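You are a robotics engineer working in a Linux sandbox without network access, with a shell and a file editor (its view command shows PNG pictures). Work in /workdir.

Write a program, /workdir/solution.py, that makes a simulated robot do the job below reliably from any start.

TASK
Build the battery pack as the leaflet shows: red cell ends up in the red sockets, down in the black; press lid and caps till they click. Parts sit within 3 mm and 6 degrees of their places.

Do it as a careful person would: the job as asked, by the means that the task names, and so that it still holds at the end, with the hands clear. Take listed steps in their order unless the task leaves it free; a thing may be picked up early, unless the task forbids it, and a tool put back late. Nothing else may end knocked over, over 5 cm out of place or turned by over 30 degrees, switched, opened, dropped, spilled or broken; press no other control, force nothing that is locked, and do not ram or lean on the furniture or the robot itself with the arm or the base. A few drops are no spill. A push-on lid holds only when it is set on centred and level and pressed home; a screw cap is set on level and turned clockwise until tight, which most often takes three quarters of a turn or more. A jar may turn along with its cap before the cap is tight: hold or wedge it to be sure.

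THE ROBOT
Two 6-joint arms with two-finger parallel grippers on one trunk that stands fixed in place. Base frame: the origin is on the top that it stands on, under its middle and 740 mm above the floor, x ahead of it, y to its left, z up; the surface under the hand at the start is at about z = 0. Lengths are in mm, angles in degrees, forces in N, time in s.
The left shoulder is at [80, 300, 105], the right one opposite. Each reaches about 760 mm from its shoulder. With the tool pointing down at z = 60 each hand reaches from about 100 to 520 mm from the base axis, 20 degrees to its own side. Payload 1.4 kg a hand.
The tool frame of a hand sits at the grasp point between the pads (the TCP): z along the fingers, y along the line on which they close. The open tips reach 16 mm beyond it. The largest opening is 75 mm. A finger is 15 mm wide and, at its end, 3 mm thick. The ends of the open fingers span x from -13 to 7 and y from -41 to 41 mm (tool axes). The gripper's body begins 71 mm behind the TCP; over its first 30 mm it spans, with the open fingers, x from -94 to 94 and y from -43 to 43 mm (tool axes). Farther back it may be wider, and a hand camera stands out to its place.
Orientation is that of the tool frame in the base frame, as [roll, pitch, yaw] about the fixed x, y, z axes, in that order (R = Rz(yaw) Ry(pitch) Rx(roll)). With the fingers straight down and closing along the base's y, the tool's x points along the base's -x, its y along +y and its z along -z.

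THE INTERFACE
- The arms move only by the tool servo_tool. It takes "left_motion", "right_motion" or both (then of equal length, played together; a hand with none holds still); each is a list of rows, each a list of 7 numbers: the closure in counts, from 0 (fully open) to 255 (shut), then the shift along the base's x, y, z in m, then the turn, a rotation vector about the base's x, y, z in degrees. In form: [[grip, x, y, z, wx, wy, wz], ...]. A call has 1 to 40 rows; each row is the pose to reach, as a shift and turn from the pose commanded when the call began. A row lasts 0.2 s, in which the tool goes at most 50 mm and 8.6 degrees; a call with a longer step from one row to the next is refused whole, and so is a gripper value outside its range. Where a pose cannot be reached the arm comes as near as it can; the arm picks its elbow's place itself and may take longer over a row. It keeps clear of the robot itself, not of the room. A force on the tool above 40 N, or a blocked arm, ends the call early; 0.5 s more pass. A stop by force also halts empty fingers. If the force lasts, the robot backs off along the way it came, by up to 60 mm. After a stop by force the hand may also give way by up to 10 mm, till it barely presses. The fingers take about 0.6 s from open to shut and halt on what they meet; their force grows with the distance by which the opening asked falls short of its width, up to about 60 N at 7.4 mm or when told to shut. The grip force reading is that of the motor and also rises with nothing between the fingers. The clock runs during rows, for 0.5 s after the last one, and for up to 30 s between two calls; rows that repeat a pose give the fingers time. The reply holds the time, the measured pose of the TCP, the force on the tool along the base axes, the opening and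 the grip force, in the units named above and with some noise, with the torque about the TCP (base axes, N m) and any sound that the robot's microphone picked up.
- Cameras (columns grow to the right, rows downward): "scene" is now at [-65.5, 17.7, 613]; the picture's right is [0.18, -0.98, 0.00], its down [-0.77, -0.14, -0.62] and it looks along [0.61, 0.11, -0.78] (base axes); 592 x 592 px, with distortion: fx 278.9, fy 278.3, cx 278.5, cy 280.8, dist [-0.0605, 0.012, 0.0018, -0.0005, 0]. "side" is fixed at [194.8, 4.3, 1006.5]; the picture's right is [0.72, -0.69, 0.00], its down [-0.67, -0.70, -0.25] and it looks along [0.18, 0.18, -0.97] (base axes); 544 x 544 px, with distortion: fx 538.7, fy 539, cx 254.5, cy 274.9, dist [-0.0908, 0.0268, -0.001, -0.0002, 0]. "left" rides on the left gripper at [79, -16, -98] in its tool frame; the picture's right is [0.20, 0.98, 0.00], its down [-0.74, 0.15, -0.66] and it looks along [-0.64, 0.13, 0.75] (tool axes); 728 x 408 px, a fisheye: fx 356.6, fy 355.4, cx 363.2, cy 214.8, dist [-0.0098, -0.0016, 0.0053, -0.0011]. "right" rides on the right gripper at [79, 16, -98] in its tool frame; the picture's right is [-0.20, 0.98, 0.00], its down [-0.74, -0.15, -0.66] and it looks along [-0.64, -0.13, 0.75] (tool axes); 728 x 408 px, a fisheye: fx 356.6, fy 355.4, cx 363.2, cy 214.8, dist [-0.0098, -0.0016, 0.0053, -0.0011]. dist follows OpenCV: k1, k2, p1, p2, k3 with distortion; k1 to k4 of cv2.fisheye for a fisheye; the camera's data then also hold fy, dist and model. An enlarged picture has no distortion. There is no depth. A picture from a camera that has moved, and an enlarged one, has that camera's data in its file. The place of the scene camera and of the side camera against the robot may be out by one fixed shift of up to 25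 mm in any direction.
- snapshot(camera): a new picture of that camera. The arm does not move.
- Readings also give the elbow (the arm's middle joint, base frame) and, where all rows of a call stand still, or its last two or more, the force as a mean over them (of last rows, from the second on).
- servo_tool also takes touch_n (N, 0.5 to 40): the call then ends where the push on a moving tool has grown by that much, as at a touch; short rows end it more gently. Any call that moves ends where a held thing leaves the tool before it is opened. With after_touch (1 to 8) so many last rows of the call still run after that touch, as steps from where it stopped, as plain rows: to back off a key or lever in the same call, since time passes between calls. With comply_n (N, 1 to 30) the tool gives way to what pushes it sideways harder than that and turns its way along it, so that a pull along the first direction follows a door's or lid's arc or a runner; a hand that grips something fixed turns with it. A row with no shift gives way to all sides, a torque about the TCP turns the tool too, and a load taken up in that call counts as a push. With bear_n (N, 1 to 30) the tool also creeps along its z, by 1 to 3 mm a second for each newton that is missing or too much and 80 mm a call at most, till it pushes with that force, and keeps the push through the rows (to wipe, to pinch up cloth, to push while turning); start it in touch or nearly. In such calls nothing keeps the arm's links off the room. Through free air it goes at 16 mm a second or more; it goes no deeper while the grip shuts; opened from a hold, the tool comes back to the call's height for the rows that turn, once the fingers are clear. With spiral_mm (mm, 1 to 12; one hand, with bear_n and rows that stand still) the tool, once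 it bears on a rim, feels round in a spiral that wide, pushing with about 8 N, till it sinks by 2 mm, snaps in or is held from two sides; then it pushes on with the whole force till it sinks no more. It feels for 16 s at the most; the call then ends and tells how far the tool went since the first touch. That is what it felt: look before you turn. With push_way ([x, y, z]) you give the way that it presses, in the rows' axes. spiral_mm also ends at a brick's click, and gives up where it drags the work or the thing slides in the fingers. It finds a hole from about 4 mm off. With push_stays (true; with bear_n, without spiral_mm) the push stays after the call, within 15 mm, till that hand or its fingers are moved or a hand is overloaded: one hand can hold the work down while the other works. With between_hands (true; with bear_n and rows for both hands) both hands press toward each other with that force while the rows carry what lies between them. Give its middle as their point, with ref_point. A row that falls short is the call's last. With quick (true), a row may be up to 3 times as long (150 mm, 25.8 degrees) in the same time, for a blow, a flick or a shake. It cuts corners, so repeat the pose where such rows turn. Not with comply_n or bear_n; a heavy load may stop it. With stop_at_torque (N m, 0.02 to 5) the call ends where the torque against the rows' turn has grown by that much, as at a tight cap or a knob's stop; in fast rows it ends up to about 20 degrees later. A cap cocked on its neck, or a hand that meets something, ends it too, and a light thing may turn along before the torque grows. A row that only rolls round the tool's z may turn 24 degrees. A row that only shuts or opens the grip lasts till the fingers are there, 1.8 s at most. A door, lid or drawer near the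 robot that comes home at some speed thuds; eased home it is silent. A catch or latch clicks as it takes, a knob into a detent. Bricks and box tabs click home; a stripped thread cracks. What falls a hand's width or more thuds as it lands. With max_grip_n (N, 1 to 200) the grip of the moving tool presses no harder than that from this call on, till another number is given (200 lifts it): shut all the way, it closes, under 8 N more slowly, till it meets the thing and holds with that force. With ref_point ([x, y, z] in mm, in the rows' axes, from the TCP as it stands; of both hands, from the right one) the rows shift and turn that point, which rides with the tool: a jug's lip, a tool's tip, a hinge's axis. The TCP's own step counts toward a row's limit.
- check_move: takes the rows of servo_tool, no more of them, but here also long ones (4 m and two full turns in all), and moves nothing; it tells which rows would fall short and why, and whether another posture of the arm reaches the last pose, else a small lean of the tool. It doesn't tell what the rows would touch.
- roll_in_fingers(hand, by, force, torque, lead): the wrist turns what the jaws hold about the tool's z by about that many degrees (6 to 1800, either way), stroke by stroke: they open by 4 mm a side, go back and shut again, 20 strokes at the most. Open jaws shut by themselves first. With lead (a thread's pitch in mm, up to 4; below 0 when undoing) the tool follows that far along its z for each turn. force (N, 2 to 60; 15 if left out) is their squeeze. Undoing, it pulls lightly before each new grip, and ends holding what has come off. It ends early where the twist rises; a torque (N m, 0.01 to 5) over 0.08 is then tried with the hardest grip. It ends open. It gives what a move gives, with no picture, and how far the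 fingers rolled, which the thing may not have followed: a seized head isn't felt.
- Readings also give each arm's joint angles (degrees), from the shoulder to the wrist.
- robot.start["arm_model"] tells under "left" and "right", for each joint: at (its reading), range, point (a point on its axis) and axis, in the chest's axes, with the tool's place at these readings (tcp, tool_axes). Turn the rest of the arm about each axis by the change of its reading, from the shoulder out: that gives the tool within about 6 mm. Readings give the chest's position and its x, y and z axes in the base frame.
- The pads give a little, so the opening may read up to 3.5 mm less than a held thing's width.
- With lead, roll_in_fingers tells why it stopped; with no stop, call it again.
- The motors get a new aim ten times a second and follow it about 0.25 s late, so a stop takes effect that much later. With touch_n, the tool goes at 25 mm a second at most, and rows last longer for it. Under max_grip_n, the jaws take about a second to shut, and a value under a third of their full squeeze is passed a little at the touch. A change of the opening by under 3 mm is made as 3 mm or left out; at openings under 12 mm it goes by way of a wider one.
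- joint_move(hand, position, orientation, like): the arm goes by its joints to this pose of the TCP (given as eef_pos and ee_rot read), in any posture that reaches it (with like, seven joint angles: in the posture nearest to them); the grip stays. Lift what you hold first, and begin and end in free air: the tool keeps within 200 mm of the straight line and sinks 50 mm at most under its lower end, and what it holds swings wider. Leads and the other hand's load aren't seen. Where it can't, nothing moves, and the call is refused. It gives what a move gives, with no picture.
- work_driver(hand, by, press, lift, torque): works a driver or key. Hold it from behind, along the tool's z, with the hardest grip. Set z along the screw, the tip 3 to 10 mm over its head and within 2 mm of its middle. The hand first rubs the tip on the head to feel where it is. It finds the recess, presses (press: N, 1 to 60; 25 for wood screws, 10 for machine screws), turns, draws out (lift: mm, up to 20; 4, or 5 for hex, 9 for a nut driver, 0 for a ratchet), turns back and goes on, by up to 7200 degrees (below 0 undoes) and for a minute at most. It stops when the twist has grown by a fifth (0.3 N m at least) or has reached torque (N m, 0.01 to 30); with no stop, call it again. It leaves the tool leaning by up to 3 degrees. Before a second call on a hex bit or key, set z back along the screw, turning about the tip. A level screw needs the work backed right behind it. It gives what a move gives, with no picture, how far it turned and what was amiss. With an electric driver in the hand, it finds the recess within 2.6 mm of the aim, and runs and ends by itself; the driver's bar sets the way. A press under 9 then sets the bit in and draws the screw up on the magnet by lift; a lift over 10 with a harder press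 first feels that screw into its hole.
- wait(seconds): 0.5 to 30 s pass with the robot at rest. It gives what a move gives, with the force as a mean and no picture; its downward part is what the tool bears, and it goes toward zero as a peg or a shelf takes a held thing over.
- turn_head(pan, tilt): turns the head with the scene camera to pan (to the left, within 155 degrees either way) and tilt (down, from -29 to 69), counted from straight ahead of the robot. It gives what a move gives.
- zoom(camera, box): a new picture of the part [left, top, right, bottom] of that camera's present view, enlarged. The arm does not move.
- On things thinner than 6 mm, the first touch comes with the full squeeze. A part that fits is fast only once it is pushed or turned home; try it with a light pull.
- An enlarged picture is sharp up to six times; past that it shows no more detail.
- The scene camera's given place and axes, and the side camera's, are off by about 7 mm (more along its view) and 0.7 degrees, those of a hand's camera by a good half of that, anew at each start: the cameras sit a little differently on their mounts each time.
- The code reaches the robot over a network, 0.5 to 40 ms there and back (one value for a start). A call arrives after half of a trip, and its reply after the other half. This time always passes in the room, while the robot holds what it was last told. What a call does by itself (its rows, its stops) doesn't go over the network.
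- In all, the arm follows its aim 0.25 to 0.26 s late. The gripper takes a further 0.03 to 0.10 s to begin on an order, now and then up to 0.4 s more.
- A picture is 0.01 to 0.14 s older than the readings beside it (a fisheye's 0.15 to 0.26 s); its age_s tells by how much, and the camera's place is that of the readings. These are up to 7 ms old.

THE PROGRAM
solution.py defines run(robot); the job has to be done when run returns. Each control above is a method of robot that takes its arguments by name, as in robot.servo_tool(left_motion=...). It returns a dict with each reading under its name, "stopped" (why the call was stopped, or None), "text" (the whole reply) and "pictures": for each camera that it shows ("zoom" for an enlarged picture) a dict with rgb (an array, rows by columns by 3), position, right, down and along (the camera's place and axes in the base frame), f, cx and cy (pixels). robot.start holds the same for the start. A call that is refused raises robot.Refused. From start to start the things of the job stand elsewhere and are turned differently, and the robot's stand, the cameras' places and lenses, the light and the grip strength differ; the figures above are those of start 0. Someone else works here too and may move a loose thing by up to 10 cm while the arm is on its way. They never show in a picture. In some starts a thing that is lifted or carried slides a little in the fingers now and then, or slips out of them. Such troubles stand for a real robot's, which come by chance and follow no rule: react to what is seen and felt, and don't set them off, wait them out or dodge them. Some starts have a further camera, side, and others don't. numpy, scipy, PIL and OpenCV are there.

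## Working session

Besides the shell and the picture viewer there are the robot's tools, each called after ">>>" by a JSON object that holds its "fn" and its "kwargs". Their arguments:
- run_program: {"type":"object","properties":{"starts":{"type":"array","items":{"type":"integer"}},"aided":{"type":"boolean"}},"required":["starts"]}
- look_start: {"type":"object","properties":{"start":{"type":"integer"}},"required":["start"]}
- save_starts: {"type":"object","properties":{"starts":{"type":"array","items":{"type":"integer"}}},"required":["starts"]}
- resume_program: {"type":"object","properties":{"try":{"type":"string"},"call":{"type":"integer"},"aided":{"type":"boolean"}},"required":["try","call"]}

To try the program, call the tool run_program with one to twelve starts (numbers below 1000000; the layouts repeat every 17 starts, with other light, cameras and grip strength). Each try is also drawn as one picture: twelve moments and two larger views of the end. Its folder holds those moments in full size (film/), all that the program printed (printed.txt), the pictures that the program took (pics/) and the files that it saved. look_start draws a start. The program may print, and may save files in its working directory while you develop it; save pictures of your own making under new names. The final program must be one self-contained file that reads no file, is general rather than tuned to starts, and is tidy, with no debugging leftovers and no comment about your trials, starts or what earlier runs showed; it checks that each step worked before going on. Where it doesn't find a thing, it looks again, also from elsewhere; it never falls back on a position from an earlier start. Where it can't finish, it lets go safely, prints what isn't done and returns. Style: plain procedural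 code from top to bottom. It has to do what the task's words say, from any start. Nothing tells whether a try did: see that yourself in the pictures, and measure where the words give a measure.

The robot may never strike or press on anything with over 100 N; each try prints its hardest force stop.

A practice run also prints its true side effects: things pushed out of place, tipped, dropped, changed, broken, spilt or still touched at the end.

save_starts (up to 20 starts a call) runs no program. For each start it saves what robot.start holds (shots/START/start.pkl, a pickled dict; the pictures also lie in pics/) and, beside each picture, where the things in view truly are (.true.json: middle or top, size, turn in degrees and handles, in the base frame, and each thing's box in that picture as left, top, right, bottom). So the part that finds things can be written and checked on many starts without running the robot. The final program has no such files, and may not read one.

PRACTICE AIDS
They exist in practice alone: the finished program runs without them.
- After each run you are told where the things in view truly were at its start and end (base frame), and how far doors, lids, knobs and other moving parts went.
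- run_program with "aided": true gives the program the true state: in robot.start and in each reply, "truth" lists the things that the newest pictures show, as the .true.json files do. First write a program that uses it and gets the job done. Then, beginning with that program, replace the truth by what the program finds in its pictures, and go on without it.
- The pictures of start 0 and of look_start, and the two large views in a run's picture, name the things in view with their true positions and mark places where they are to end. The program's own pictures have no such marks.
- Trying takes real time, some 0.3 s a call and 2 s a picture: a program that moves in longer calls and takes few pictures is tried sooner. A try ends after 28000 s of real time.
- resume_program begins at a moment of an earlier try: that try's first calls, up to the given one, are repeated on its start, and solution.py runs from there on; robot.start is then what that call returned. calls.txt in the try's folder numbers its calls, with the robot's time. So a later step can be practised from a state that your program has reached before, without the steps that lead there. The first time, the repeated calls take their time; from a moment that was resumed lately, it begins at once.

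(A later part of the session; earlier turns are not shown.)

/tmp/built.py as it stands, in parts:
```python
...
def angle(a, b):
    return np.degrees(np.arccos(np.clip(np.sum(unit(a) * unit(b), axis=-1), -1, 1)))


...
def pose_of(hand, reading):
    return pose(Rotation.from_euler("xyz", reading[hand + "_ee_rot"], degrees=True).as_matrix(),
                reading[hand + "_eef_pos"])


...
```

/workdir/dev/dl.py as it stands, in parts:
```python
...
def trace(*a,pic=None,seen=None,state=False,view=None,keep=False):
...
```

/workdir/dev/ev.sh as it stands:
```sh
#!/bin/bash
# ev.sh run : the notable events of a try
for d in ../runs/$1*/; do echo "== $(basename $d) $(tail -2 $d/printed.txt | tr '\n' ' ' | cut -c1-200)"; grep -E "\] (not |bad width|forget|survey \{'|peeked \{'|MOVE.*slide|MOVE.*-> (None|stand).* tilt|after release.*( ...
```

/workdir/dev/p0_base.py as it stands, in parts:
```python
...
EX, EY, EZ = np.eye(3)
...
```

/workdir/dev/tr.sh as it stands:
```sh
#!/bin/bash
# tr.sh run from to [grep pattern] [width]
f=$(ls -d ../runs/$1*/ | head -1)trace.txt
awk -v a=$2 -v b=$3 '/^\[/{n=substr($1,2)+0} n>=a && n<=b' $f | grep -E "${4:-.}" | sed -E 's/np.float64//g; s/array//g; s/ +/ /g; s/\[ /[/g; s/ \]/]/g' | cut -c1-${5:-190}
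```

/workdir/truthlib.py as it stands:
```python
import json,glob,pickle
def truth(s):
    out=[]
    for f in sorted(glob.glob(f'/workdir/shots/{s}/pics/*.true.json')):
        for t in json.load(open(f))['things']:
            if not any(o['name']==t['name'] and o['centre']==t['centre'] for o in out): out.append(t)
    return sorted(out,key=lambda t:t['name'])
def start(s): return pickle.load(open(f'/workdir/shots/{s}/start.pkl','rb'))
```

```bash
cd /workdir/dev; ./tr.sh 025_start75 470 490 'MOVE|not |after|lower|forget|slip|drive|sight board|TRUTH' 170 | tail -32; grep -iE "slip|slid|drop" ../runs/025_start7[56]/printed.txt
```

```text
[472] drive left rows 64 off [-0.23 0.19 -0.1] [-0.89 -0.27 -0.66] F [0.2 -1.1 -3.2] w 54.0 
[474] drive right rows 41 off [0.05 0.07 -0.07] [-0.01 -0.6 -0.23] F [-1. -0.6 -1.9] w 54.0 
[475] sight board share 0.58 count 382 surprise 4 spread 1.9 [-2.15 -0.92 -1.05 0.19 -0.32 1.1]
[476] drive right rows 3 off [-0.04 0.06 0.12] [-0.06 -0.16 0.86] F [-0.1 -0.5 0.9] w 54.0 
[477] sight board share 0.58 count 418 surprise 3 spread 1.1 [0.87 0.39 -0.09 -0.02 -0.39 0.83]
[478] drive right rows 3 off [0.02 0.01 0.2] [0.58 -0.01 0.52] F [0.1 -0.5 2.3] w 54.0 
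[479] sight board share 0.63 count 460 surprise 1 spread 1.0 [0.76 -0.14 0.15 -0.03 -0.22 0.27]
 TRUTH board err [-0. 0.1 -0.7] true [191.0, 4.0, 7.0] tilt 90
[480] drive right rows 6 off [-0.13 0.16 0.24] [0.47 -0.21 0.45] F [-0.1 0.2 1.] w 54.0 {'touch_n': 20.0} 
[481] drive right rows 8 off [0.07 0.12 -0.16] [0.37 0.39 0.35] F [2.7 1.9 1.1] w 43.3 {'max_grip_n': 30.0} 
[482] drive right rows 4 off [-0.06 -0.08 0.] [-0.03 0.58 -0.54] F [0.8 0.4 -2.2] w 43.3 
[482] MOVE right board right [173.96 19.25 17.53] -> stand [331.21 -5.88 5.39] tilt 30 60 grasp [-12.52 0. 42.97]
[483] drive right rows 52 off [1.51 92.61 -57.4] [-105.24 3.66 -5.7] F [0.5 1.2 -0.1] w 22.1 stopped in row 7 (right hand): the held thing left the tool; the commanded po
[483] not ready high board
 TRUTH board err [2. -21.9 52.8] true [199.0, 26.0, 7.0] tilt 89
[484] drive right rows 4 off [-0. -0. 0.1] [-0.3 0.2 0.] F [0.5 -0.5 0.1] w 0.0 
[484] forget board [182.78 17.63 58.27]
[486] drive right rows 37 off [0.07 0.1 -0.21] [-0.08 0.54 -0.06] F [-0.3 -0.7 1.9] w 0.0 
 TRUTH 
 TRUTH 
[490] MOVE right board None [179.84 38.72 7.] -> stand [331.2 -5.86 5.39] tilt 25 65 grasp [-12.56 0. 52.23]
../runs/025_start75/printed.txt:The board slipped out of the right hand.
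../runs/025_start76/printed.txt:The board slipped out of the left hand.
```

```bash
cd /workdir/dev; ./ev.sh 025_start72 150 | head -30; ./tr.sh 025_start72 72 100 'MOVE|not |after|forget|bad|sight cell 2? ?share|again|TRUTH|adopt' 200 | head -40
```

```text
== 025_start72 The pack is built. calls 1055 real 2435 clock 1893.5 
[78] forget cell 2 [341 478 37]
[86] bad width 0 18
[169] bad width 0 18
[179] bad width 0 18
[191] bad width 0 18
[201] bad width 0 18
[213] bad width 0 18
[226] bad width 0 18
[228] MOVE left cell 2 None [202 578 32] -> None [120. 30. 9] tilt 60 30
[398] MOVE left cell 6 None [374 499 52] -> None [285. -30. 9] tilt 50 40
[411] bad width 0 18
[413] MOVE left cell 6 None [371 521 52] -> None [285. -30. 9] tilt 50 40
[425] bad width 0 18
[427] MOVE left cell 6 None [371 521 51] -> None [285. -30. 9] tilt 50 40
[441] bad width 0 18
[443] MOVE left cell 6 None [373 513 51] -> None [285. -30. 9] tilt 50 40
[456] bad width 0 18
[458] MOVE left cell 6 None [371 521 50] -> None [285. -30. 9] tilt 50 40
[714] MOVE left board None [243 166 11] -> None [143 48. 7.] tilt 0 5
[747] MOVE right board None [142 48 6] -> stand [441 34 5] tilt 25 65
[868] pressing 28 [-0 0 20] [-1 0 -4] 1
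[871] MOVE left red_cap None [526 41 8] -> None [225 -90 9] tilt 30 30
[990] pressing 36 [-1 -2 25.] [-3. 0 -6] 1
[1049] pressing 28 [-1 -3 20] [-3 -3 -7] 1
[74] after release cell 3 True 0.08
 TRUTH cell 4 err [95.2 -41.2 -0.5] true [197.0, 575.0, 33.0] tilt 0 | cell 6 err [-15.5 -15.9 17.9] true [367.0, 514.0, 38.0] tilt 180 | cell 3 err [-0.6 -0.1 -0.7] true [392.0, 170.0, 40.0] tilt 180
[74] MOVE left cell 6 None [357.24 499.46 55.88] -> cell at (-17, 18) [397.54 205.56 39.41] tilt 20 20 grasp [3.42 0. -32.4]
[78] again cell 6 0.79 158 ((0.81), ([-19.91, 0.98, 18.69, -0.14, 0.47, -0.]))
[78] again cell 2 0.1 3 ((0.12), ([0.92, 9.82, 2.49, -2.71, 2.44, -0.]))
[78] sight cell 2 share 0.10 count 43 surprise 3 spread 1.4 [0.32 -0.54 -0.22 -20.43 18.1 -0.]
[78] again cell 0.97 22 ((0.99), ([0.55, 0.94, 1.3 , 1.14, 3.45, 0.]))
[78] sight cell share 0.99 count 35 surprise 18 spread 1.5 [0.55 0.94 1.3 1.14 3.45 0.]
[78] again cell 2 0.09 5 ((0.06), ([-0.89, 9.8 , 3.02, 23.09, -20.98, -0.]))
[78] sight cell 2 share 0.09 count 41 surprise 5 spread 1.4 [-0.08 1.1 0.73 5.11 -4.03 0.]
[78] forget cell 2 [341.26 478.81 37.5]
[78] adopt cell 2 [202.41 577.37 32.53] 0.95 97 None
[80] sight cell share 0.92 count 66 surprise 13 spread 1.4 [-0.02 -1.33 0.28 3.02 0.84 -0.]
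[80] again cell 6 0.47 63 ((0.35), ([-7.19, 0.77, 11.28, -0.2 , 0.77, -0.]))
[80] sight cell 2 share 0.96 count 98 surprise 0 spread 1.7 [0.22 0.1 0.06 -0.21 -0.04 0.]
[82] sight cell share 0.92 count 71 surprise 4 spread 1.1 [-0.36 -0.76 -0.05 1.4 -0.89 -0.]
[82] again cell 6 0.41 25 ((0.45), ([4.95, 0.34, 0.47, -0.14, 0.61, 0.]))
[82] sight cell 2 share 0.95 count 105 surprise 1 spread 1.5 [0.02 0.05 0.38 -0.11 -0.16 0.]
 TRUTH cell 6 err [-16.1 -14.9 17.3] true [367.0, 514.0, 38.0] tilt 180
[86] bad width 0.0 18
[88] MOVE left cell 8 None [340.92 438.73 37.94] -> cell at (-17, 18) [398.78 205.08 39.41] tilt 9 10 grasp [-1.74 0. -32.85]
[91] again cell 6 0.66 81 ((0.5), ([30.77, -2.53, 1.64, 1.26, -0.98, 0.]))
[91] sight cell share 1.00 count 37 surprise 4 spread 1.3 [-0.68 -0.4 -1.09 0.08 0.12 -0.]
[93] again cell 6 0.62 113 ((0.63), ([-3.1 , -1.35, 11.52, 0.46, -1. , 0.]))
[93] sight cell share 1.00 count 37 surprise 2 spread 1.1 [-0.19 -0.05 -1.16 0.2 0.03 -0.]
[95] again cell 6 0.4 93 ((0.41), ([-2.84, -0.85, 9.87, 0.45, -1.06, 0.]))
[95] sight cell share 1.00 count 37 surprise 1 spread 1.0 [0.08 -0.06 -0.68 0.2 -0.14 -0.]
 TRUTH cell 6 err [-5.7 -1.7 17.] true [367.0, 514.0, 38.0] tilt 180 | cell 8 err [-0.6 0.1 -0.2] true [335.0, 438.0, 38.0] tilt 180
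[99] MOVE left cell 8 left [340.87 439.15 66.79] -> cell at (-17, 18) [398.35 205.31 39.4] tilt 10 10 grasp [-1.8 -0.01 -31.95]
```

```bash
cd /workdir/dev; ./tr.sh 025_start72 0 74 'cell 6|picture|MOVE' 200 | grep -B1 -E "cell 6" | grep -v "^--" | cut -c1-170 | head -60
```

```text
[12] picture scene [134. 195. 234. 295.] [4.93 0.07 0.24]
[12] adopt cell 6 [364.48 506.96 55.89] 0.94 80 None
[20] picture scene [346.42 384.42 467.58 505.58] [4.93 0.07 0.24]
 TRUTH cell 4 err [99.2 -39.3 -0.5] true [197.0, 575.0, 33.0] tilt 0 | cell 6 err [-11.8 -14.8 17.9] true [367.0, 514.0, 38.0] tilt 180
[31] picture right None [4.97 0.08 0.27]
 TRUTH cell 4 err [95.7 -40.5 -0.5] true [197.0, 575.0, 33.0] tilt 0 | cell 6 err [-14.9 -15.4 17.9] true [367.0, 514.0, 38.0] tilt 180
[42] picture left None [4.97 0.07 0.24]
 TRUTH cell 4 err [94.7 -41.4 -0.5] true [197.0, 575.0, 33.0] tilt 0 | cell 6 err [-15.9 -16. 17.9] true [367.0, 514.0, 38.0] tilt 180 | cell 3 err [-1. 0.9 -0.4] true [3
[64] picture scene [234.81 211.65 334.81 311.65] [4.93 0.07 0.24]
 TRUTH cell 4 err [95.3 -41.2 -0.5] true [197.0, 575.0, 33.0] tilt 0 | cell 6 err [-15.4 -15.9 17.9] true [367.0, 514.0, 38.0] tilt 180 | cell 3 err [-0.8 -0.4 0.1] true 
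[74] picture left None [4.99 0.07 0.24]
 TRUTH cell 4 err [95.2 -41.2 -0.5] true [197.0, 575.0, 33.0] tilt 0 | cell 6 err [-15.5 -15.9 17.9] true [367.0, 514.0, 38.0] tilt 180 | cell 3 err [-0.6 -0.1 -0.7] true
[74] MOVE left cell 6 None [357.24 499.46 55.88] -> cell at (-17, 18) [397.54 205.56 39.41] tilt 20 20 grasp [3.42 0. -32.4]
```

```bash
cd /workdir/dev; ./ev.sh 025_start78 150 | tail -14;  ./ev.sh 025_start83 150 | tail -14; ./ev.sh 025_start75 150 | tail -14; ./tr.sh 025_start72 962 972 'MOVE|not |after|drive|lower' 170
```

```text
== 025_start78 The pack is built. calls 798 real 1810 clock 1372.2 
[50] bad width 0 18
[127] forget cell [357 295 37]
[484] MOVE right board None [323 -217 6] -> None [286. -174 7.] tilt 5 5
[611] pressing 28 [0 -0 19] [-1 2 -4] 1
[614] MOVE left red_cap None [254 48 8] -> None [180 -45 9] tilt 15 15
[664] not ready high red_cap
[667] not ready high red_cap
[670] not ready high red_cap
[741] pressing 36 [-1 -1 23] [-3 -2 -10] 1
[793] pressing 28 [-0 0. 20] [-0 -1 -5] 1
== 025_start83 The pack is built. calls 1117 real 2559 clock 1854.6 
[410] forget bridge 4 [155 233 0]
[410] NSW bridge 4 True True inf 0
[443] MOVE left board None [395 139 6] -> None [143 -33. 7.] tilt 0 0
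[549] pressing 12 [-1 -1 11.] [0 -0 -0] 1
[608] pressing 28 [-1 0 20] [0 -0 -3] 1
[611] MOVE left black_cap None [327 162 8] -> None [135 -90 9] tilt 10 10
[777] not placed black_cap
[857] not placed black_cap
[1002] not placed black_cap
[1025] MOVE right black_cap None [164 -14 11] -> None [162 -12 11] tilt 47 26
[1112] pressing 36 [0 -0 23.] [-1 -0 -3] 1
== 025_start75 The pack is built. calls 942 real 2208 clock 1481.6 
[437] MOVE left board None [274 255 6] -> None [173 18. 7.] tilt 6 5
[468] MOVE right board None [173 18 6] -> stand [331 -6 5] tilt 30 60
[483] not ready high board
[484] forget board [182 17 58]
[490] MOVE right board None [179 38 7.] -> stand [331 -5 5] tilt 25 65
[674] not placed board
[742] after release board None 0
[796] pressing 28 [-2 1. 19] [-2 1 -4] 1
[852] pressing 28 [-2 -1 16] [0 1 -3] 1
[938] pressing 28 [0 0. 19] [-0 1 -4] 1
[962] drive left rows 3 off [0.19 -0.19 0.13] [0.25 0.31 0.43] F [1.1 -1.2 1.4] w 0.0 
[963] drive left rows 6 off [0.25 -0.27 0.03] [0.25 0.94 0.6] F [-1.1 -0.1 0.2] w 0.0 {'touch_n': 20.0} 
[964] drive left rows 4 off [0.24 -0.26 0.03] [0.49 1.56 0.57] F [-0.4 0.9 2.1] w 0.0 
[965] drive left rows 5 off [1.84 -1.75 -0.37] [4.15 5.81 7.04] F [-0.3 0.1 9.8] w 0.0 
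[966] drive left rows 4 off [3.05 -2.73 -0.58] [7.17 9.87 11.16] F [2.3 -1.7 15.7] w 0.0 
[967] drive left rows 4 off [4.09 -3.89 -0.95] [10.39 12.72 15.72] F [0.5 -0.3 20.9] w 0.0 
[968] drive left rows 4 off [5.41 -4.51 -1.25] [12.77 16.28 19.13] F [-0.5 0.3 24.] w 0.0 
[969] drive left rows 5 off [6.78 -5.64 -1.48] [16.07 20.35 21.74] F [1. -0.5 28.5] w 0.0 
[970] drive left rows 5 off [7.97 -6.94 -1.79] [20.24 24.87 26.07] F [-1.3 2.2 33.2] w 0.0 
[971] drive left rows 5 off [11.53 -10.69 -2.75] [30.33 34.75 39.75] F [-1.8 0. 6.8] w 0.0 stopped in row 3 (left hand): the force on the tool passed its limit at 42 N (t
[972] drive left rows 5 off [-0.93 1.36 -0.02] [-2.62 -1.41 -7.16] F [0.8 1.4 0.] w 0.0 
```

```bash
cd /workdir/dev; ./tr.sh 025_start72 955 992 'MOVE|pressing|TRUTH|sight red_cap' 190 | cut -c1-190; ./tr.sh 025_start78 650 690 'MOVE|not |sight red_cap|again red|route|plan|TRUTH' 190
```

```text
[957] sight red_cap share 0.76 count 28 surprise 0 spread 2.6 [-0.06 -0.15 -0.18 -0.09 0. -0.]
[959] sight red_cap share 0.79 count 29 surprise 1 spread 2.1 [0.06 -0.22 -0.53 0.08 0.5 -0.]
[961] sight red_cap share 0.73 count 30 surprise 0 spread 1.9 [0.08 0.33 0.63 0.36 0.11 0.]
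 TRUTH red_cap err [0.6 -0.2 -0.2] true [427.0, 114.0, 37.0] tilt 0
[965] pressing 12 [-0.3 0.1 9.8] [-0.43 1.29 -1.95] 0
 TRUTH 
[966] pressing 20 [2.3 -1.7 15.7] [-0.91 1.69 -3.18] 0
 TRUTH 
[967] pressing 28 [0.5 -0.3 20.9] [-0.93 1.64 -4.09] 0
 TRUTH 
[968] pressing 36 [-0.5 0.3 24.] [-2.09 1.91 -6.05] 0
 TRUTH 
[969] pressing 45 [1. -0.5 28.5] [-2.83 2.31 -8.98] 0
 TRUTH 
[970] pressing 55 [-1.3 2.2 33.2] [-3.66 2. -11.5] 0
 TRUTH 
[971] pressing 66 [-1.8 0. 6.8] [1.4 8.31 -4.2] 0
 TRUTH 
[974] sight red_cap share 0.78 count 27 surprise 0 spread 2.2 [-0.25 -0.51 -0.56 0.02 0.03 -0.]
[974] MOVE press red_cap
[976] sight red_cap share 0.75 count 25 surprise 0 spread 2.5 [0.02 0.02 -0.05 0.12 -0.3 -0.]
[978] sight red_cap share 0.76 count 30 surprise 0 spread 2.0 [-0.07 -0.32 -0.23 0.24 0.42 0.]
[980] sight red_cap share 0.75 count 33 surprise 0 spread 1.8 [0. 0.26 0.43 0.25 0.38 0.]
 TRUTH red_cap err [0.6 -0.2 -0.1] true [427.0, 114.0, 37.0] tilt 0
[987] pressing 12 [1.7 -2.5 10.7] [-0.56 -0.39 -1.32] 0
 TRUTH 
[988] pressing 20 [0.8 -1.5 15.2] [-0.94 -0.26 -2.53] 0
 TRUTH 
[989] pressing 28 [1.1 -2.1 20.9] [-1.67 0.1 -3.61] 0
 TRUTH 
[990] pressing 36 [-1.8 -2.3 25.] [-3. 0.15 -6.14] 1
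 TRUTH 
[650] route right attempts 1 faults 0 ends [60. 31.24]
[653] sight red_cap share 1.00 count 49 surprise 7 spread 2.4 [0.61 -0.36 -1.93 0.12 -0.5 -0.]
[655] sight red_cap share 1.00 count 50 surprise 1 spread 1.9 [0.98 0.17 0.21 0.04 -0.35 -0.]
[657] sight red_cap share 0.98 count 52 surprise 2 spread 1.7 [1. 0.19 0.29 -0.37 -0.76 -0.]
 TRUTH red_cap err [1.7 -3.9 -0.1] true [178.0, -47.0, 9.0] tilt 89
[661] plan red_cap rounds 1 moves 1 cost 3.8 [0.0, 3.8]
[661] MOVE right red_cap right [179.74 -43.61 19.78] -> red cap at (-107, -18) [498.03 -4.27 36.62] tilt 29 60 grasp [-10.58 0.01 8.47]
[661] route right attempts 15 faults 1 ends [9.85 19.11]
[664] again red_cap 0.31 0 ((0.2), ([1.22, -0.2 , -5.25, 0.16, -2.97, 0.]))
[664] sight red_cap share 0.31 count 17 surprise 0 spread 1.6 [0.1 0.01 -0.09 -0.37 -0.13 0.]
[664] again red_cap 0.32 0 ((0.2), ([1.08, -0.18, -5.24, 0.16, -3.13, 0.]))
[664] sight red_cap share 0.32 count 17 surprise 0 spread 1.6 [0.07 0.01 -0.09 -0.45 -0.27 0.]
[664] not ready high red_cap
 TRUTH red_cap err [1.3 2.8 -0.3] true [504.0, -35.0, 75.0] tilt 0
[665] plan red_cap rounds 1 moves 1 cost 3.8 [0.0, 3.8]
[665] MOVE right red_cap right [505.01 -25.91 74.3] -> red cap at (-107, -18) [498.02 -4.27 36.62] tilt 60 60 grasp [-10.58 0.01 8.48]
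[665] route right attempts 0 faults 0 ends [17.79 19.11]
[667] again red_cap 0.19 5 ((0.2), ([0.69, -0.12, -5.12, -0.3 , -5.05, 0.]))
[667] sight red_cap share 0.19 count 29 surprise 5 spread 4.6 [0.7 -0.09 -5.24 -0.5 -3.84 0.]
[667] again red_cap 0.2 5 ((0.2), ([0.82, -0.13, -5.12, -0.26, -5.07, 0.]))
[667] sight red_cap share 0.20 count 28 surprise 5 spread 4.6 [0.75 -0.13 -5.27 -0.34 -3.75 0.]
[667] not ready high red_cap
 TRUTH red_cap err [1.4 3. 0.2] true [504.0, -35.0, 76.0] tilt 0
[668] plan red_cap rounds 1 moves 1 cost 3.8 [0.0, 3.8]
[668] MOVE right red_cap right [505.01 -25.94 76.23] -> red cap at (-107, -18) [498.02 -4.27 36.63] tilt 60 60 grasp [-10.58 0.01 8.48]
[668] route right attempts 0 faults 0 ends [18.55 19.12]
[670] again red_cap 0.17 3 ((0.2), ([0.91, -0.18, -5.13, 0.32, -5.08, 0.]))
[670] sight red_cap share 0.17 count 29 surprise 3 spread 6.3 [0.54 -0.18 -6.03 3.15 1.47 0.]
[670] again red_cap 0.19 3 ((0.2), ([0.84, -0.18, -5.11, 0.21, -5.13, 0.]))
[670] sight red_cap share 0.19 count 26 surprise 3 spread 6.3 [1. -0.17 -5.26 0.03 -4.2 0.]
[670] not ready high red_cap
 TRUTH red_cap err [1.4 3. 0.] true [504.0, -35.0, 76.0] tilt 0
[671] plan red_cap rounds 44 moves 1 cost 1.5 [0.0, 1.5]
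[671] MOVE right red_cap right [505.03 -25.85 76.43] -> None [270.01 -45.01 9.05] tilt 60 30 grasp [-10.65 0.01 8.48]
[671] route right attempts 15 faults 5 ends [18.95 23.]
[675] sight red_cap share 0.81 count 43 surprise 0 spread 7.7 [0.2 0.08 0.1 -0.74 -1.76 0.]
[678] sight red_cap share 0.78 count 42 surprise 0 spread 1.9 [-0.06 0.02 0.02 -0.12 -0.39 0.]
[680] sight red_cap share 0.71 count 43 surprise 0 spread 1.7 [0.46 -0.11 -0.04 0.21 -0.22 0.]
 TRUTH red_cap err [2.1 -2.6 -0.3] true [268.0, -49.0, 12.0] tilt 92
[688] sight red_cap share 0.97 count 51 surprise 6 spread 2.5 [2.54 -0.33 -1.86 0.69 -1.88 0.]
 TRUTH red_cap err [1.3 -2. -0.2] true [268.0, -48.0, 9.0] tilt 89
[688] plan red_cap rounds 2 moves 1 cost 5.7 [1.6, 4.1]
[688] MOVE right red_cap None [269.55 -44.2 8.82] -> red cap at (-107, -18) [498.4 -5.08 36.62] tilt 29 60 grasp [-10.83 0. 9.25]
[688] route right attempts 0 faults 1 ends [29.8 31.6]
[690] sight red_cap share 0.98 count 50 surprise 2 spread 2.2 [2.1 -0.24 -0.53 0.06 -0.16 -0.]
```

```bash
cd /workdir/dev; ./tr.sh 025_start83 600 1070 'MOVE|not |capsense black|after rel|lower ' 150 | awk '!/lower/ || (++n%7==0)' | cut -c1-150 | head -70
```

```text
[611] MOVE left black_cap None [327.52 162.39 8.83] -> None [135.01 -90.01 9.05] tilt 10 10 grasp [-12.31 0. 0.83]
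[615] capsense black_cap 0.24 0.95
[617] capsense black_cap 0.23 0.99
[619] capsense black_cap 0.17 0.97
[623] MOVE left black_cap left [328.31 162.25 19.21] -> None [135.01 -90.01 9.05] tilt 10 10 grasp [-11.86 -0. 0.62]
[640] capsense black_cap 0.29 1.06
[640] after release black_cap True 0.17
[640] MOVE right black_cap None [134.42 -90.2 8.45] -> black cap at (-107, 18) [357.8 267.83 36.88] tilt 30 60 grasp [-10.83 0. 9.25]
[647] capsense black_cap 0.16 0.91
[649] capsense black_cap 0.16 0.8
[651] capsense black_cap 0.16 0.72
[656] MOVE right black_cap right [134.94 -88.98 20.45] -> black cap at (-107, 18) [358.3 267.37 36.88] tilt 30 60 grasp [-11.05 0.02 8.74]
[700] lower -1.0 left 7.1 [-0.6 -5.1 8.5]
[740] lower 3.0 left 7.9 [-5.9 -9.1 1.9]
[777] not placed black_cap
[779] MOVE right black_cap right [356.06 248.57 74.41] -> None [209.99 -104.99 9.05] tilt 59 33 grasp [-12.68 -0.07 -7.94]
[801] capsense black_cap -0.15 0.36
[801] after release black_cap True 0.21
[808] MOVE left black_cap None [209.36 -104.19 9.08] -> black cap at (-107, 18) [358.98 266.93 36.9] tilt 39 50 grasp [9.58 0. 11.03]
[812] capsense black_cap 0.34 0.69
[814] capsense black_cap 0.03 0.43
[816] capsense black_cap -0.03 0.3
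[823] MOVE left black_cap left [209.62 -103.82 19.98] -> black cap at (-107, 18) [359.44 266.37 36.9] tilt 142 50 grasp [11.45 0.03 10.47]
[841] lower 3.0 left 9.2 [-0.4 -1.1 5.]
[857] not placed black_cap
[859] MOVE left black_cap left [341.86 247.03 74.58] -> None [347.72 462.28 13.29] tilt 47 35 grasp [7.98 1.46 6.95]
[879] after release black_cap True 0.24
[879] MOVE left black_cap None [345.26 466.13 11.2] -> black cap at (-107, 18) [360.43 265.19 36.91] tilt 5 5 grasp [0.87 0. 12.96]
[891] MOVE left black_cap left [345.15 466.53 22.73] -> black cap at (-107, 18) [360.66 264.86 36.9] tilt 5 5 grasp [1.42 -0. 12.63]
[947] lower 3.0 left 8.1 [6.9 -1.4 11.2]
[992] lower -1.0 left 6.8 [6.1 -1.6 15.7]
[1002] not placed black_cap
[1004] MOVE left black_cap left [362.68 263.02 65.01] -> None [165. -15. 11.] tilt 5 11 grasp [0.83 0.73 -13.]
[1025] after release black_cap True 0.18
[1025] MOVE right black_cap None [164.43 -14.32 11.11] -> None [162.55 -12.94 11.08] tilt 47 26 grasp [7.19 0. -7.95]
[1042] MOVE right black_cap right [164.64 -14.09 22.1] -> None [162.55 -12.94 11.08] tilt 46 26 grasp [7.17 0.02 -8.12]
[1059] capsense black_cap 0.15 0.36
[1059] after release black_cap True 1.09
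[1059] MOVE left black_cap None [170.38 -14.32 8.93] -> black cap at (-107, 18) [360.85 264.85 36.89] tilt 40 50 grasp [9.58 0. 11.03]
[1066] capsense black_cap -0.05 0.3
[1068] capsense black_cap -0.01 0.3
[1070] capsense black_cap 0.04 0.35
```

```bash
cd /workdir/dev; cat show.py | head -30; ./tr.sh 025_start83 656 720 'not |sight (black|holder|red)|again black|before low|lower |picture' 150 | head -60
```

```text
# show.py run n1[:x0,y0,x1,y1] ... : draws the belief on logged pictures (S scale, N columns, RAW=1 no overlay)
from dl import *
if os.path.exists('/tmp/a.png'): os.remove('/tmp/a.png')
d=rundir(sys.argv[1]); s=float(os.environ.get('S',1)); ims=[]
_,log,V=pickle.load(open(d+'/log.pkl','rb'))[:3]
for a in sys.argv[2:]:
    n=int(a.split(':')[0]); n=min([i+1 for i,(c,k,r) in enumerate(log) if r['pictures'] and i+1>=n])
    if os.environ.get('RAW') or n not in V: im=cv2.resize(gamma(logpic(d,n)),None,fx=s,fy=s,interpolation=cv2.INTER_CUBIC)
    else:
        pic,C,scene,names=load_view(d,n,V); im=None
        for i in range(len(names)+2): im=overlay(pic,C,scene,[i],s=s,im=im)
    if ':' in a:
        x0,y0,x1,y1=[int(s*int(v)) for v in a.split(':')[1].split(',')]; im=im[y0:y1,x0:x1].copy()
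    cv2.putText(im,str(n),(4,14),0,0.5,(255,255,0)); ims.append(im)
save('/tmp/a.png',grid(ims,int(os.environ.get('N',2))))
[660] picture right None [5.28 0.06 0.2]
[660] sight holder share 0.37 count 356 surprise 2 spread 3.7 [1.82 0.14 1.01 0.31 -0.32 0.23]
[660] again black_cap 0.41 5 ((0.44), ([0.28, -0.32, 1.04, -2.11, -0.67, -0.]))
[660] sight black_cap share 0.41 count 26 surprise 5 spread 1.6 [0.29 -0.41 0.82 -1. 0.19 -0.]
[660] sight red_cap share 0.13 count 34 surprise 2 spread 2.6 [0.48 -0.29 -0.79 -0.08 -0.02 -0.]
[660] sight holder share 0.34 count 363 surprise 137 spread 1.4 [4.76 4.31 0.07 0.25 0.04 0.75]
[665] picture right None [5.28 0.06 0.21]
[665] sight holder share 0.28 count 374 surprise 55 spread 1.7 [3.05 4.17 1.31 0.36 -0.09 0.5]
[665] again black_cap 0.54 1 ((0.65), ([0.66, -0.09, 0.42, -1.64, -1.77, -0.]))
[665] sight black_cap share 0.54 count 22 surprise 1 spread 1.5 [-0.6 0.17 0.17 -0.3 0.12 -0.]
[665] sight red_cap share 0.86 count 24 surprise 12 spread 2.1 [1.49 1.08 -1.19 1.02 -0.09 -0.]
[665] sight holder share 0.28 count 370 surprise 33 spread 0.9 [-1.16 3.33 0.13 0.34 0.06 0.38]
[666] picture scene [218.7 164.07 318.7 264.07] [5.09 0.08 0.25]
[666] sight holder share 0.64 count 354 surprise 1 spread 0.9 [-0.01 0.53 0.47 -0. 0. -0.01]
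[671] picture right None [5.24 0.06 0.21]
[671] sight holder share 0.24 count 368 surprise 41 spread 1.2 [-4.22 1.98 0.01 0.45 0.11 0.17]
[671] sight black_cap share 0.60 count 24 surprise 1 spread 1.4 [-0.36 0.06 0.09 -0.85 -0.13 -0.]
[671] sight red_cap share 0.70 count 22 surprise 7 spread 1.9 [0.24 -1.06 -0.61 0.31 -0.35 -0.]
[671] sight holder share 0.25 count 367 surprise 32 spread 0.8 [-1.48 3. -0.29 0.32 0.12 0.48]
[672] picture scene [217.22 166.58 317.22 266.58] [5.09 0.08 0.25]
[672] sight holder share 0.60 count 331 surprise 1 spread 0.9 [-0.05 0.32 0.5 0. 0.01 0.01]
[675] before lowering black_cap [0.81 0.4 0.36 0.46 0.81 0.68]
[676] lower 3.0 left 8.7 [-2.2 -6.2 3.]
[677] lower -1.0 left 7.5 [0.6 -3.8 8.7]
[680] picture right None [5.2 0.06 0.21]
[680] sight holder share 0.23 count 376 surprise 39 spread 1.1 [0.07 3.97 -0.59 0.49 0.07 0.65]
[680] sight black_cap share 0.69 count 23 surprise 1 spread 1.8 [0.4 -0.06 0.31 -1.5 -1.17 -0.]
[680] sight red_cap share 0.80 count 20 surprise 2 spread 1.9 [0.28 0.16 -0.51 0.84 -0.33 -0.]
[680] sight holder share 0.21 count 375 surprise 30 spread 0.7 [-1.13 3.17 -0.57 0.3 0.2 0.45]
[681] picture scene [217.73 165.96 317.73 265.96] [5.09 0.08 0.25]
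[681] sight holder share 0.61 count 337 surprise 1 spread 0.9 [0.03 0.54 0.56 0.01 0.02 0.]
[685] before lowering black_cap [0.91 0.4 0.52 0.71 1.32 1.67]
[686] lower 3.0 left 7.0 [0. -3.3 6.2]
[687] lower -1.0 left 6.3 [0. -5.7 7.8]
[693] picture right None [5.2 0.06 0.23]
[693] sight holder share 0.27 count 362 surprise 39 spread 1.1 [-1.69 3.42 -0.4 0.48 0.13 0.54]
[693] sight black_cap share 0.68 count 23 surprise 0 spread 1.8 [0.38 -0.05 0.02 -0.31 -0.31 -0.]
[693] sight red_cap share 0.77 count 18 surprise 2 spread 1.9 [1.36 -0.17 -0.41 -1.03 0.07 -0.]
[693] sight holder share 0.24 count 368 surprise 51 spread 0.8 [-1.68 3.93 -0.63 0.33 0.14 0.56]
[694] picture scene [217.56 166.55 317.56 266.55] [5.09 0.08 0.25]
[694] sight holder share 0.60 count 333 surprise 1 spread 0.9 [-0.02 0.18 0.46 0.01 0.02 0.01]
[698] before lowering black_cap [0.95 0.39 0.57 0.72 1.44 2.26]
[699] lower 3.0 left 7.8 [0.8 -1.7 6.3]
[700] lower -1.0 left 7.1 [-0.6 -5.1 8.5]
[706] picture right None [5.2 0.07 0.25]
[706] sight holder share 0.27 count 371 surprise 43 spread 1.0 [-1.83 3.89 -0.27 0.36 0.06 0.54]
[706] sight black_cap share 0.66 count 23 surprise 0 spread 1.9 [0.22 -0.02 0.29 -0.33 0.14 -0.]
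[706] sight red_cap share 0.80 count 25 surprise 5 spread 1.9 [0.51 -0.08 -0.89 -0.62 0.48 -0.]
[706] sight holder share 0.27 count 365 surprise 61 spread 0.7 [-1.76 4.14 -0.46 0.3 0.08 0.58]
[707] picture scene [217.21 165.14 317.21 265.14] [5.09 0.08 0.25]
[707] sight holder share 0.62 count 338 surprise 1 spread 0.9 [0.06 0.38 0.49 0.01 0.02 0.01]
[711] before lowering black_cap [0.98 0.56 0.42 0.73 1.48 2.72]
[712] lower 3.0 left 7.8 [-0.4 -2.3 5.2]
[713] lower -1.0 left 7.5 [-1. -5.3 8.6]
[718] picture right None [5.2 0.07 0.25]
[718] sight holder share 0.30 count 369 surprise 53 spread 1.0 [-0.94 4.67 -0.38 0.18 0.2 0.71]
[718] sight black_cap share 0.61 count 24 surprise 0 spread 1.9 [0.33 -0.08 0.11 0.08 -0.68 -0.]
[718] sight red_cap share 0.80 count 20 surprise 4 spread 1.9 [1.09 0.21 -0.15 -1.53 0.4 -0.]
[718] sight holder share 0.32 count 367 surprise 63 spread 0.7 [-1.7 4.25 -0.79 0.19 0.27 0.61]
[719] picture scene [217.63 166.21 317.63 266.21] [5.09 0.08 0.25]
```

```bash
cd /workdir/dev; ./tr.sh 025_start83 640 672 'again holder|sight holder|sight lid|TRUTH|fingers' 170; S=1.3 N=1 OMP_NUM_THREADS=1 python show.py 025_start83 660 671
```

```text
[640] fingers ('share 0.82 count 298 surprise 0', ([0.07, 0. , -0.01, -0.04, -0.02, -0.03]))
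 TRUTH 
[647] fingers ('share 0.74 count 295 surprise 2', ([-0.4 , 0.01, 0.1 , 0.02, -0.1 , 0.03]))
[649] fingers ('share 0.72 count 294 surprise 1', ([-0.27, -0. , 0.05, 0.01, -0.08, 0.02]))
[651] fingers ('share 0.68 count 295 surprise 1', ([-0.18, -0.01, 0.05, 0.02, -0.05, 0.02]))
 TRUTH 
[660] fingers ('share 0.44 count 101 surprise 1', ([-0. , 0.04, -0.14, 0.01, -0.13, -0.05]))
[660] again holder 0.37 2 ((0.36), ([1.93, -0.02, 0.94, 0.28, -0.32, 0.29]))
[660] sight holder share 0.37 count 356 surprise 2 spread 3.7 [1.82 0.14 1.01 0.31 -0.32 0.23]
[660] sight lid share 0.61 count 28 surprise 32 spread 3.6 [3.46 9.42 2.41 0.78 0.37 -0.66]
[660] again holder 0.34 137 ((0.37), ([4.65, 4.84, 0.31, 0.1 , -0.03, 0.87]))
[660] sight holder share 0.34 count 363 surprise 137 spread 1.4 [4.76 4.31 0.07 0.25 0.04 0.75]
[665] fingers ('share 0.40 count 127 surprise 2', ([0.09, 0.17, -0.16, -0.09, -0.07, -0.09]))
[665] again holder 0.28 55 ((0.27), ([2.97, 4.44, 1.42, 0.21, -0.11, 0.57]))
[665] sight holder share 0.28 count 374 surprise 55 spread 1.7 [3.05 4.17 1.31 0.36 -0.09 0.5]
[665] sight lid share 0.67 count 33 surprise 30 spread 1.7 [-5.26 1.16 2.6 -0.14 0.34 -0.02]
[665] again holder 0.28 33 ((0.27), ([-1.36, 3.83, 0.31, 0.19, 0.01, 0.4]))
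[665] sight holder share 0.28 count 370 surprise 33 spread 0.9 [-1.16 3.33 0.13 0.34 0.06 0.38]
[666] sight lid share 0.88 count 214 surprise 2 spread 1.1 [0.12 0.18 -0.38 -0.19 0.04 -0.1]
[666] sight holder share 0.64 count 354 surprise 1 spread 0.9 [-0.01 0.53 0.47 -0. 0. -0.01]
[671] fingers ('share 0.44 count 134 surprise 2', ([0.08, 0.15, -0.16, -0.1 , -0.09, -0.13]))
[671] again holder 0.24 41 ((0.23), ([-4.37, 2.26, 0.15, 0.34, 0.08, 0.19]))
[671] sight holder share 0.24 count 368 surprise 41 spread 1.2 [-4.22 1.98 0.01 0.45 0.11 0.17]
[671] sight lid share 0.58 count 38 surprise 14 spread 1.2 [2.13 1.93 0.83 -0.24 -0.1 -0.19]
[671] again holder 0.25 32 ((0.24), ([-1.71, 3.63, -0.09, 0.23, 0.07, 0.52]))
[671] sight holder share 0.25 count 367 surprise 32 spread 0.8 [-1.48 3. -0.29 0.32 0.12 0.48]
[672] sight lid share 0.89 count 217 surprise 2 spread 1.1 [0.23 0.53 -0.61 -0.18 0.05 -0.08]
[672] sight holder share 0.60 count 331 surprise 1 spread 0.9 [-0.05 0.32 0.5 0. 0.01 0.01]
```

View /tmp/a.png

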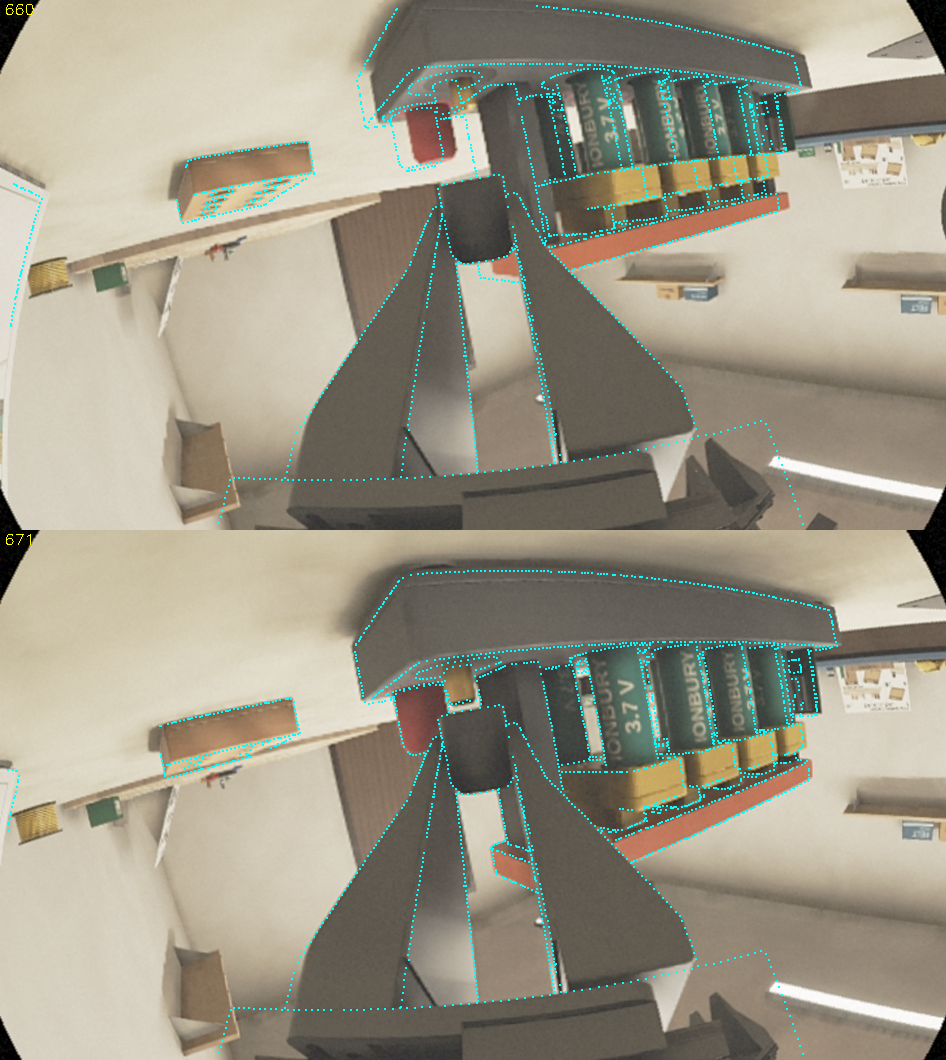

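```bash
cd /workdir/dev; cat > t28.py <<'E'
# per placement: camera elevation, base share, felt count
from dl import *
import re,collections
rows=[]
for d in sorted(glob.glob('/workdir/runs/0[2-9][0-9]_start*')):
    if int(os.path.basename(d)[:3])<int(sys.argv[1]) or not os.path.exists(d+'/log.pkl'): continue
    L=pickle.load(open(d+'/log.pkl','rb'))[1]
    cur=None;cam=None
    for line in open(d+'/trace.txt'):
        m=re.match(r'\[(\d+)\] +(.*)',line)
        if not m: continue
        n,t=int(m.group(1)),m.group(2)
        if t.startswith('MOVE'):
            mm=re.match(r'MOVE (left|right) ([a-z_]+)( \d+)? (left|right) .*-> (.*?) \[',t)
            cur=dict(d=os.path.basename(d),n=n,hand=mm.group(1),kind=mm.group(2),felt=0,share=[],own=[],ok=False,el=None) if mm and ' at ' in mm.group(5) else None
            if cur: rows.append(cur)
        elif cur:
            if t.startswith('picture'): cam=t.split()[1]
            if t.startswith('sight holder') and cam==cur['hand']: cur['share'].append(float(t.split()[3]))
            if t.startswith('sight '+cur['kind']) and cam==cur['hand'] and not cur['ok']: cur['own'].append(float(t.split('share')[1].split()[0]))
            if t.startswith('before lowering'):
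                cur['felt']+=1
                r=next(r for c,k,r in L[n-1::-1] if 'left_eef_pos' in r); T=pose_of(cur['hand'],r)
                cur['el']=90-angle(T[:3,:3]@[79,0,-108],EZ); cur['s']=cur['share'][-1] if cur['share'] else -1
            if t.startswith('after release'): cur['ok']=True
for kind in sys.argv[2:]:
    R=sorted([r for r in rows if kind in r['kind'] and r['el'] is not None],key=lambda r:r['el'])
    print(kind,' '.join('%d:%.2f%s'%(r['el'],r['s'],'' if r['felt']==1 and r['ok'] else '(%d%s %s@%d)'%(r['felt'],'' if r['ok'] else 'X',r['d'][:3]+r['d'][9:],r['n'])) for r in R if len(R)<100 or r['felt']>1 or r['s']<0.45))
    print(len(R))
E
OMP_NUM_THREADS=1 python t28.py 23 cap lid board bridge cell
```

```text
cap -6:0.47 -6:0.49 -5:0.31(2 02570@726) -5:0.43(4 02570@790) -4:0.44 -4:0.45 -4:0.27(10X 02583@656) -4:0.49 -4:0.62 -3:0.58 -3:0.38 -3:0.48 -2:0.44 49:0.75 50:0.48 55:0.38 57:0.44 65:0.90(10X 02583@891) 71:0.75(2 02456@643) 71:0.65(2X 02583@823) 74:0.89(4 02575@867) 74:0.91 74:0.71 74:0.86 75:0.82 77:0.80 78:0.69 80:0.75 80:0.75 81:0.76 82:0.93
31
lid 25:-1.00 32:-1.00 41:-1.00 42:-1.00 42:-1.00 43:-1.00 43:0.03 45:0.22 45:0.10 45:-1.00 47:-1.00 62:0.53 62:0.25 62:0.26
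14
board -7:0.77 -1:0.65 -1:0.69 2:0.64 5:0.77 18:0.50 24:0.05 27:0.37 28:0.24 34:0.79 35:0.70(10X 02575@543) 38:0.45 39:0.48 52:0.62(2 02570@632) 78:0.80 83:0.72
16
bridge 2:0.78 3:0.70 5:0.69 6:0.68 13:0.67 14:0.70 14:0.82 14:0.78 15:0.75 15:0.82 22:0.85 24:0.82 24:0.82 24:0.85 25:0.77 25:0.78 25:0.84 30:0.79 30:0.90 31:0.88 31:0.87 31:0.90 31:0.86 31:0.88 31:0.87 32:0.90 32:0.90 32:0.87 33:0.61 33:0.75 33:0.78 33:0.87 33:0.88 33:0.89 33:0.88 34:0.83 34:0.92 34:0.92 34:0.91 34:0.88 34:0.89 34:0.89 35:0.88 35:0.89 35:0.87 41:0.94 41:0.72 41:0.91 41:0.93 42:0.92 42:0.91 42:0.79 42:0.82 42:0.92 42:0.83 43:0.94 43:0.92 44:0.93 44:0.92 45:0.91 45:0.86 45:0.88 45:0.68 53:0.82 56:0.72
65
cell -15:0.69(2 02458@168) -8:0.79(2 02458@296)
142
```

```bash
cd /workdir/dev; ./tr.sh 025_start75 543 745 'MOVE|not |lower |after rel|TRUTH .*board' 150 | cut -c1-140 | awk 'NR<22 || NR>38'; sed -n '/^def board_shape\|board=/,+8p' p2_shapes.py | head -30
```

```text
[543] MOVE left board left [331. -7.61 26.89] -> board at (108, 0) [474.53 63.05 6.92] tilt 25 20 grasp [-9.13 0. 48.42]
 TRUTH board err [2.3 -3.3 -1.8] true [468.0, 71.0, 59.0] tilt 0
[560] lower 12.0 left 15.9 [2.7 -2.5 6.3]
[561] lower 8.0 left 15.1 [4.3 -1.6 11.3]
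 TRUTH board err [4.3 -6.7 -2.2] true [467.0, 74.0, 59.0] tilt 1
[571] lower 12.0 left 15.7 [3.2 -1.4 6.4]
[572] lower 8.0 left 14.8 [4.3 -1.1 10.7]
 TRUTH board err [4.7 -6.3 -2.7] true [467.0, 74.0, 58.0] tilt 0
[584] lower 12.0 left 14.9 [4.5 -1.9 6.6]
[585] lower 8.0 left 13.8 [4. -1.2 11.7]
 TRUTH board err [4.1 -7.1 -2.9] true [467.0, 75.0, 59.0] tilt 1
[597] lower 12.0 left 14.7 [7.3 -2.9 7.8]
[598] lower 8.0 left 14.3 [6.6 -1.4 10.4]
 TRUTH board err [3.5 -7.2 -2.7] true [466.0, 76.0, 59.0] tilt 1
[610] lower 12.0 left 14.8 [6.1 -2.7 5.7]
[611] lower 8.0 left 14.3 [3.4 -1. 9.7]
 TRUTH board err [4.3 -5.6 -4.2] true [462.0, 70.0, 59.0] tilt 2
[623] lower 12.0 left 13.5 [3.4 -2.1 4.5]
[624] lower -1.5 left 10.5 [-0.2 0.6 20.]
 TRUTH board err [5.5 -4.8 -4.2] true [463.0, 73.0, 60.0] tilt 1
[635] lower 12.0 left 13.6 [3.6 -1.6 4.2]
 TRUTH board err [-1.1 -0.3 0.2] true [329.0, -1.0, 33.0] tilt 2
[699] MOVE right board stand [331.06 -6.38 5.26] -> board at (108, 0) [455.13 59.25 6.91] tilt 33 35 grasp [-4.24 0. 46.19]
 TRUTH board err [-1. -0.1 0.3] true [329.0, -1.0, 33.0] tilt 2
[717] MOVE right board right [332.02 -6.08 27.59] -> board at (108, 0) [454.93 59.11 6.91] tilt 33 35 grasp [-3.15 -0. 45.89]
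 TRUTH board err [0.1 0.1 0.4] true [451.0, 63.0, 54.0] tilt 1 | lid err [-0.7 9.1 -0.2] true [339.0, 385.0, 5.0] tilt 0
[737] lower 12.0 left 11.1 [0. 0.4 0.2]
[738] lower -1.5 left 0.0 [-4.9 -3.7 0.3]
[742] after release board None 0.0
 TRUTH board err [0. -0.4 -0.1] true [451.0, 64.0, 35.0] tilt 0 | lid err [-0.7 9.1 -0.2] true [339.0, 385.0, 5.0] tilt 0
[743] after release board True 0.13
 TRUTH board err [-0.3 -0.3 -0.4] true [451.0, 64.0, 35.0] tilt 0 | lid err [-0.7 9.2 -0.2] true [339.0, 385.0, 5.0] tilt 0
[743] MOVE left lid None [342.26 389.85 -0.17] -> lid at (0, 0) [443.97 166.66 86.8] tilt 10 10 grasp [1.74 0. 20.35]
def board_shape():
    """Origin in the middle of the contact edge, z toward the heat sink, x across its thickness."""
    face = pose(np.c_[EY, EZ, EX])
    s = [prism("green", oblong(0, 28, 44, 56, 2), -1.2, 1.2, face)]
    s += [prism("silver", oblong(5.05 * y, 44.5, 1.8, 20.4), -7, 7, face) for y in range(-3, 4)]
    for side in (-1, 1):
        s += [mark("gold", oblong(0, 6.5, 35.2, 9), side * 1.23, face)]
        s += [prism("black", oblong(y, 26.8, 8, 7.4), side * 1.2, side * 2, face, True) for y in (-11, 0, 11)]
    return shape(s)
    holder=holder_shape(), cell=cell_shape(), bridge=bridge_shape(), board=board_shape(), lid=lid_shape(),
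    red_cap=cap_shape("red"), black_cap=cap_shape("black"),
    stand=shape([prism("wood", oblong(0, 0, 50, 70, 2), 0, 20), mark("black", oblong(0, 0, 3.8, 46.7), 20.02)]),
    rack=shape([prism("wood", oblong(0, 0, 152, 84, 4), 0, 22)] + [mark("any", circle(x, y, 10), 22.02) for x, y in RACK_HOLES]))



def fingers_shape(opening):
    """In the tool frame."""
```

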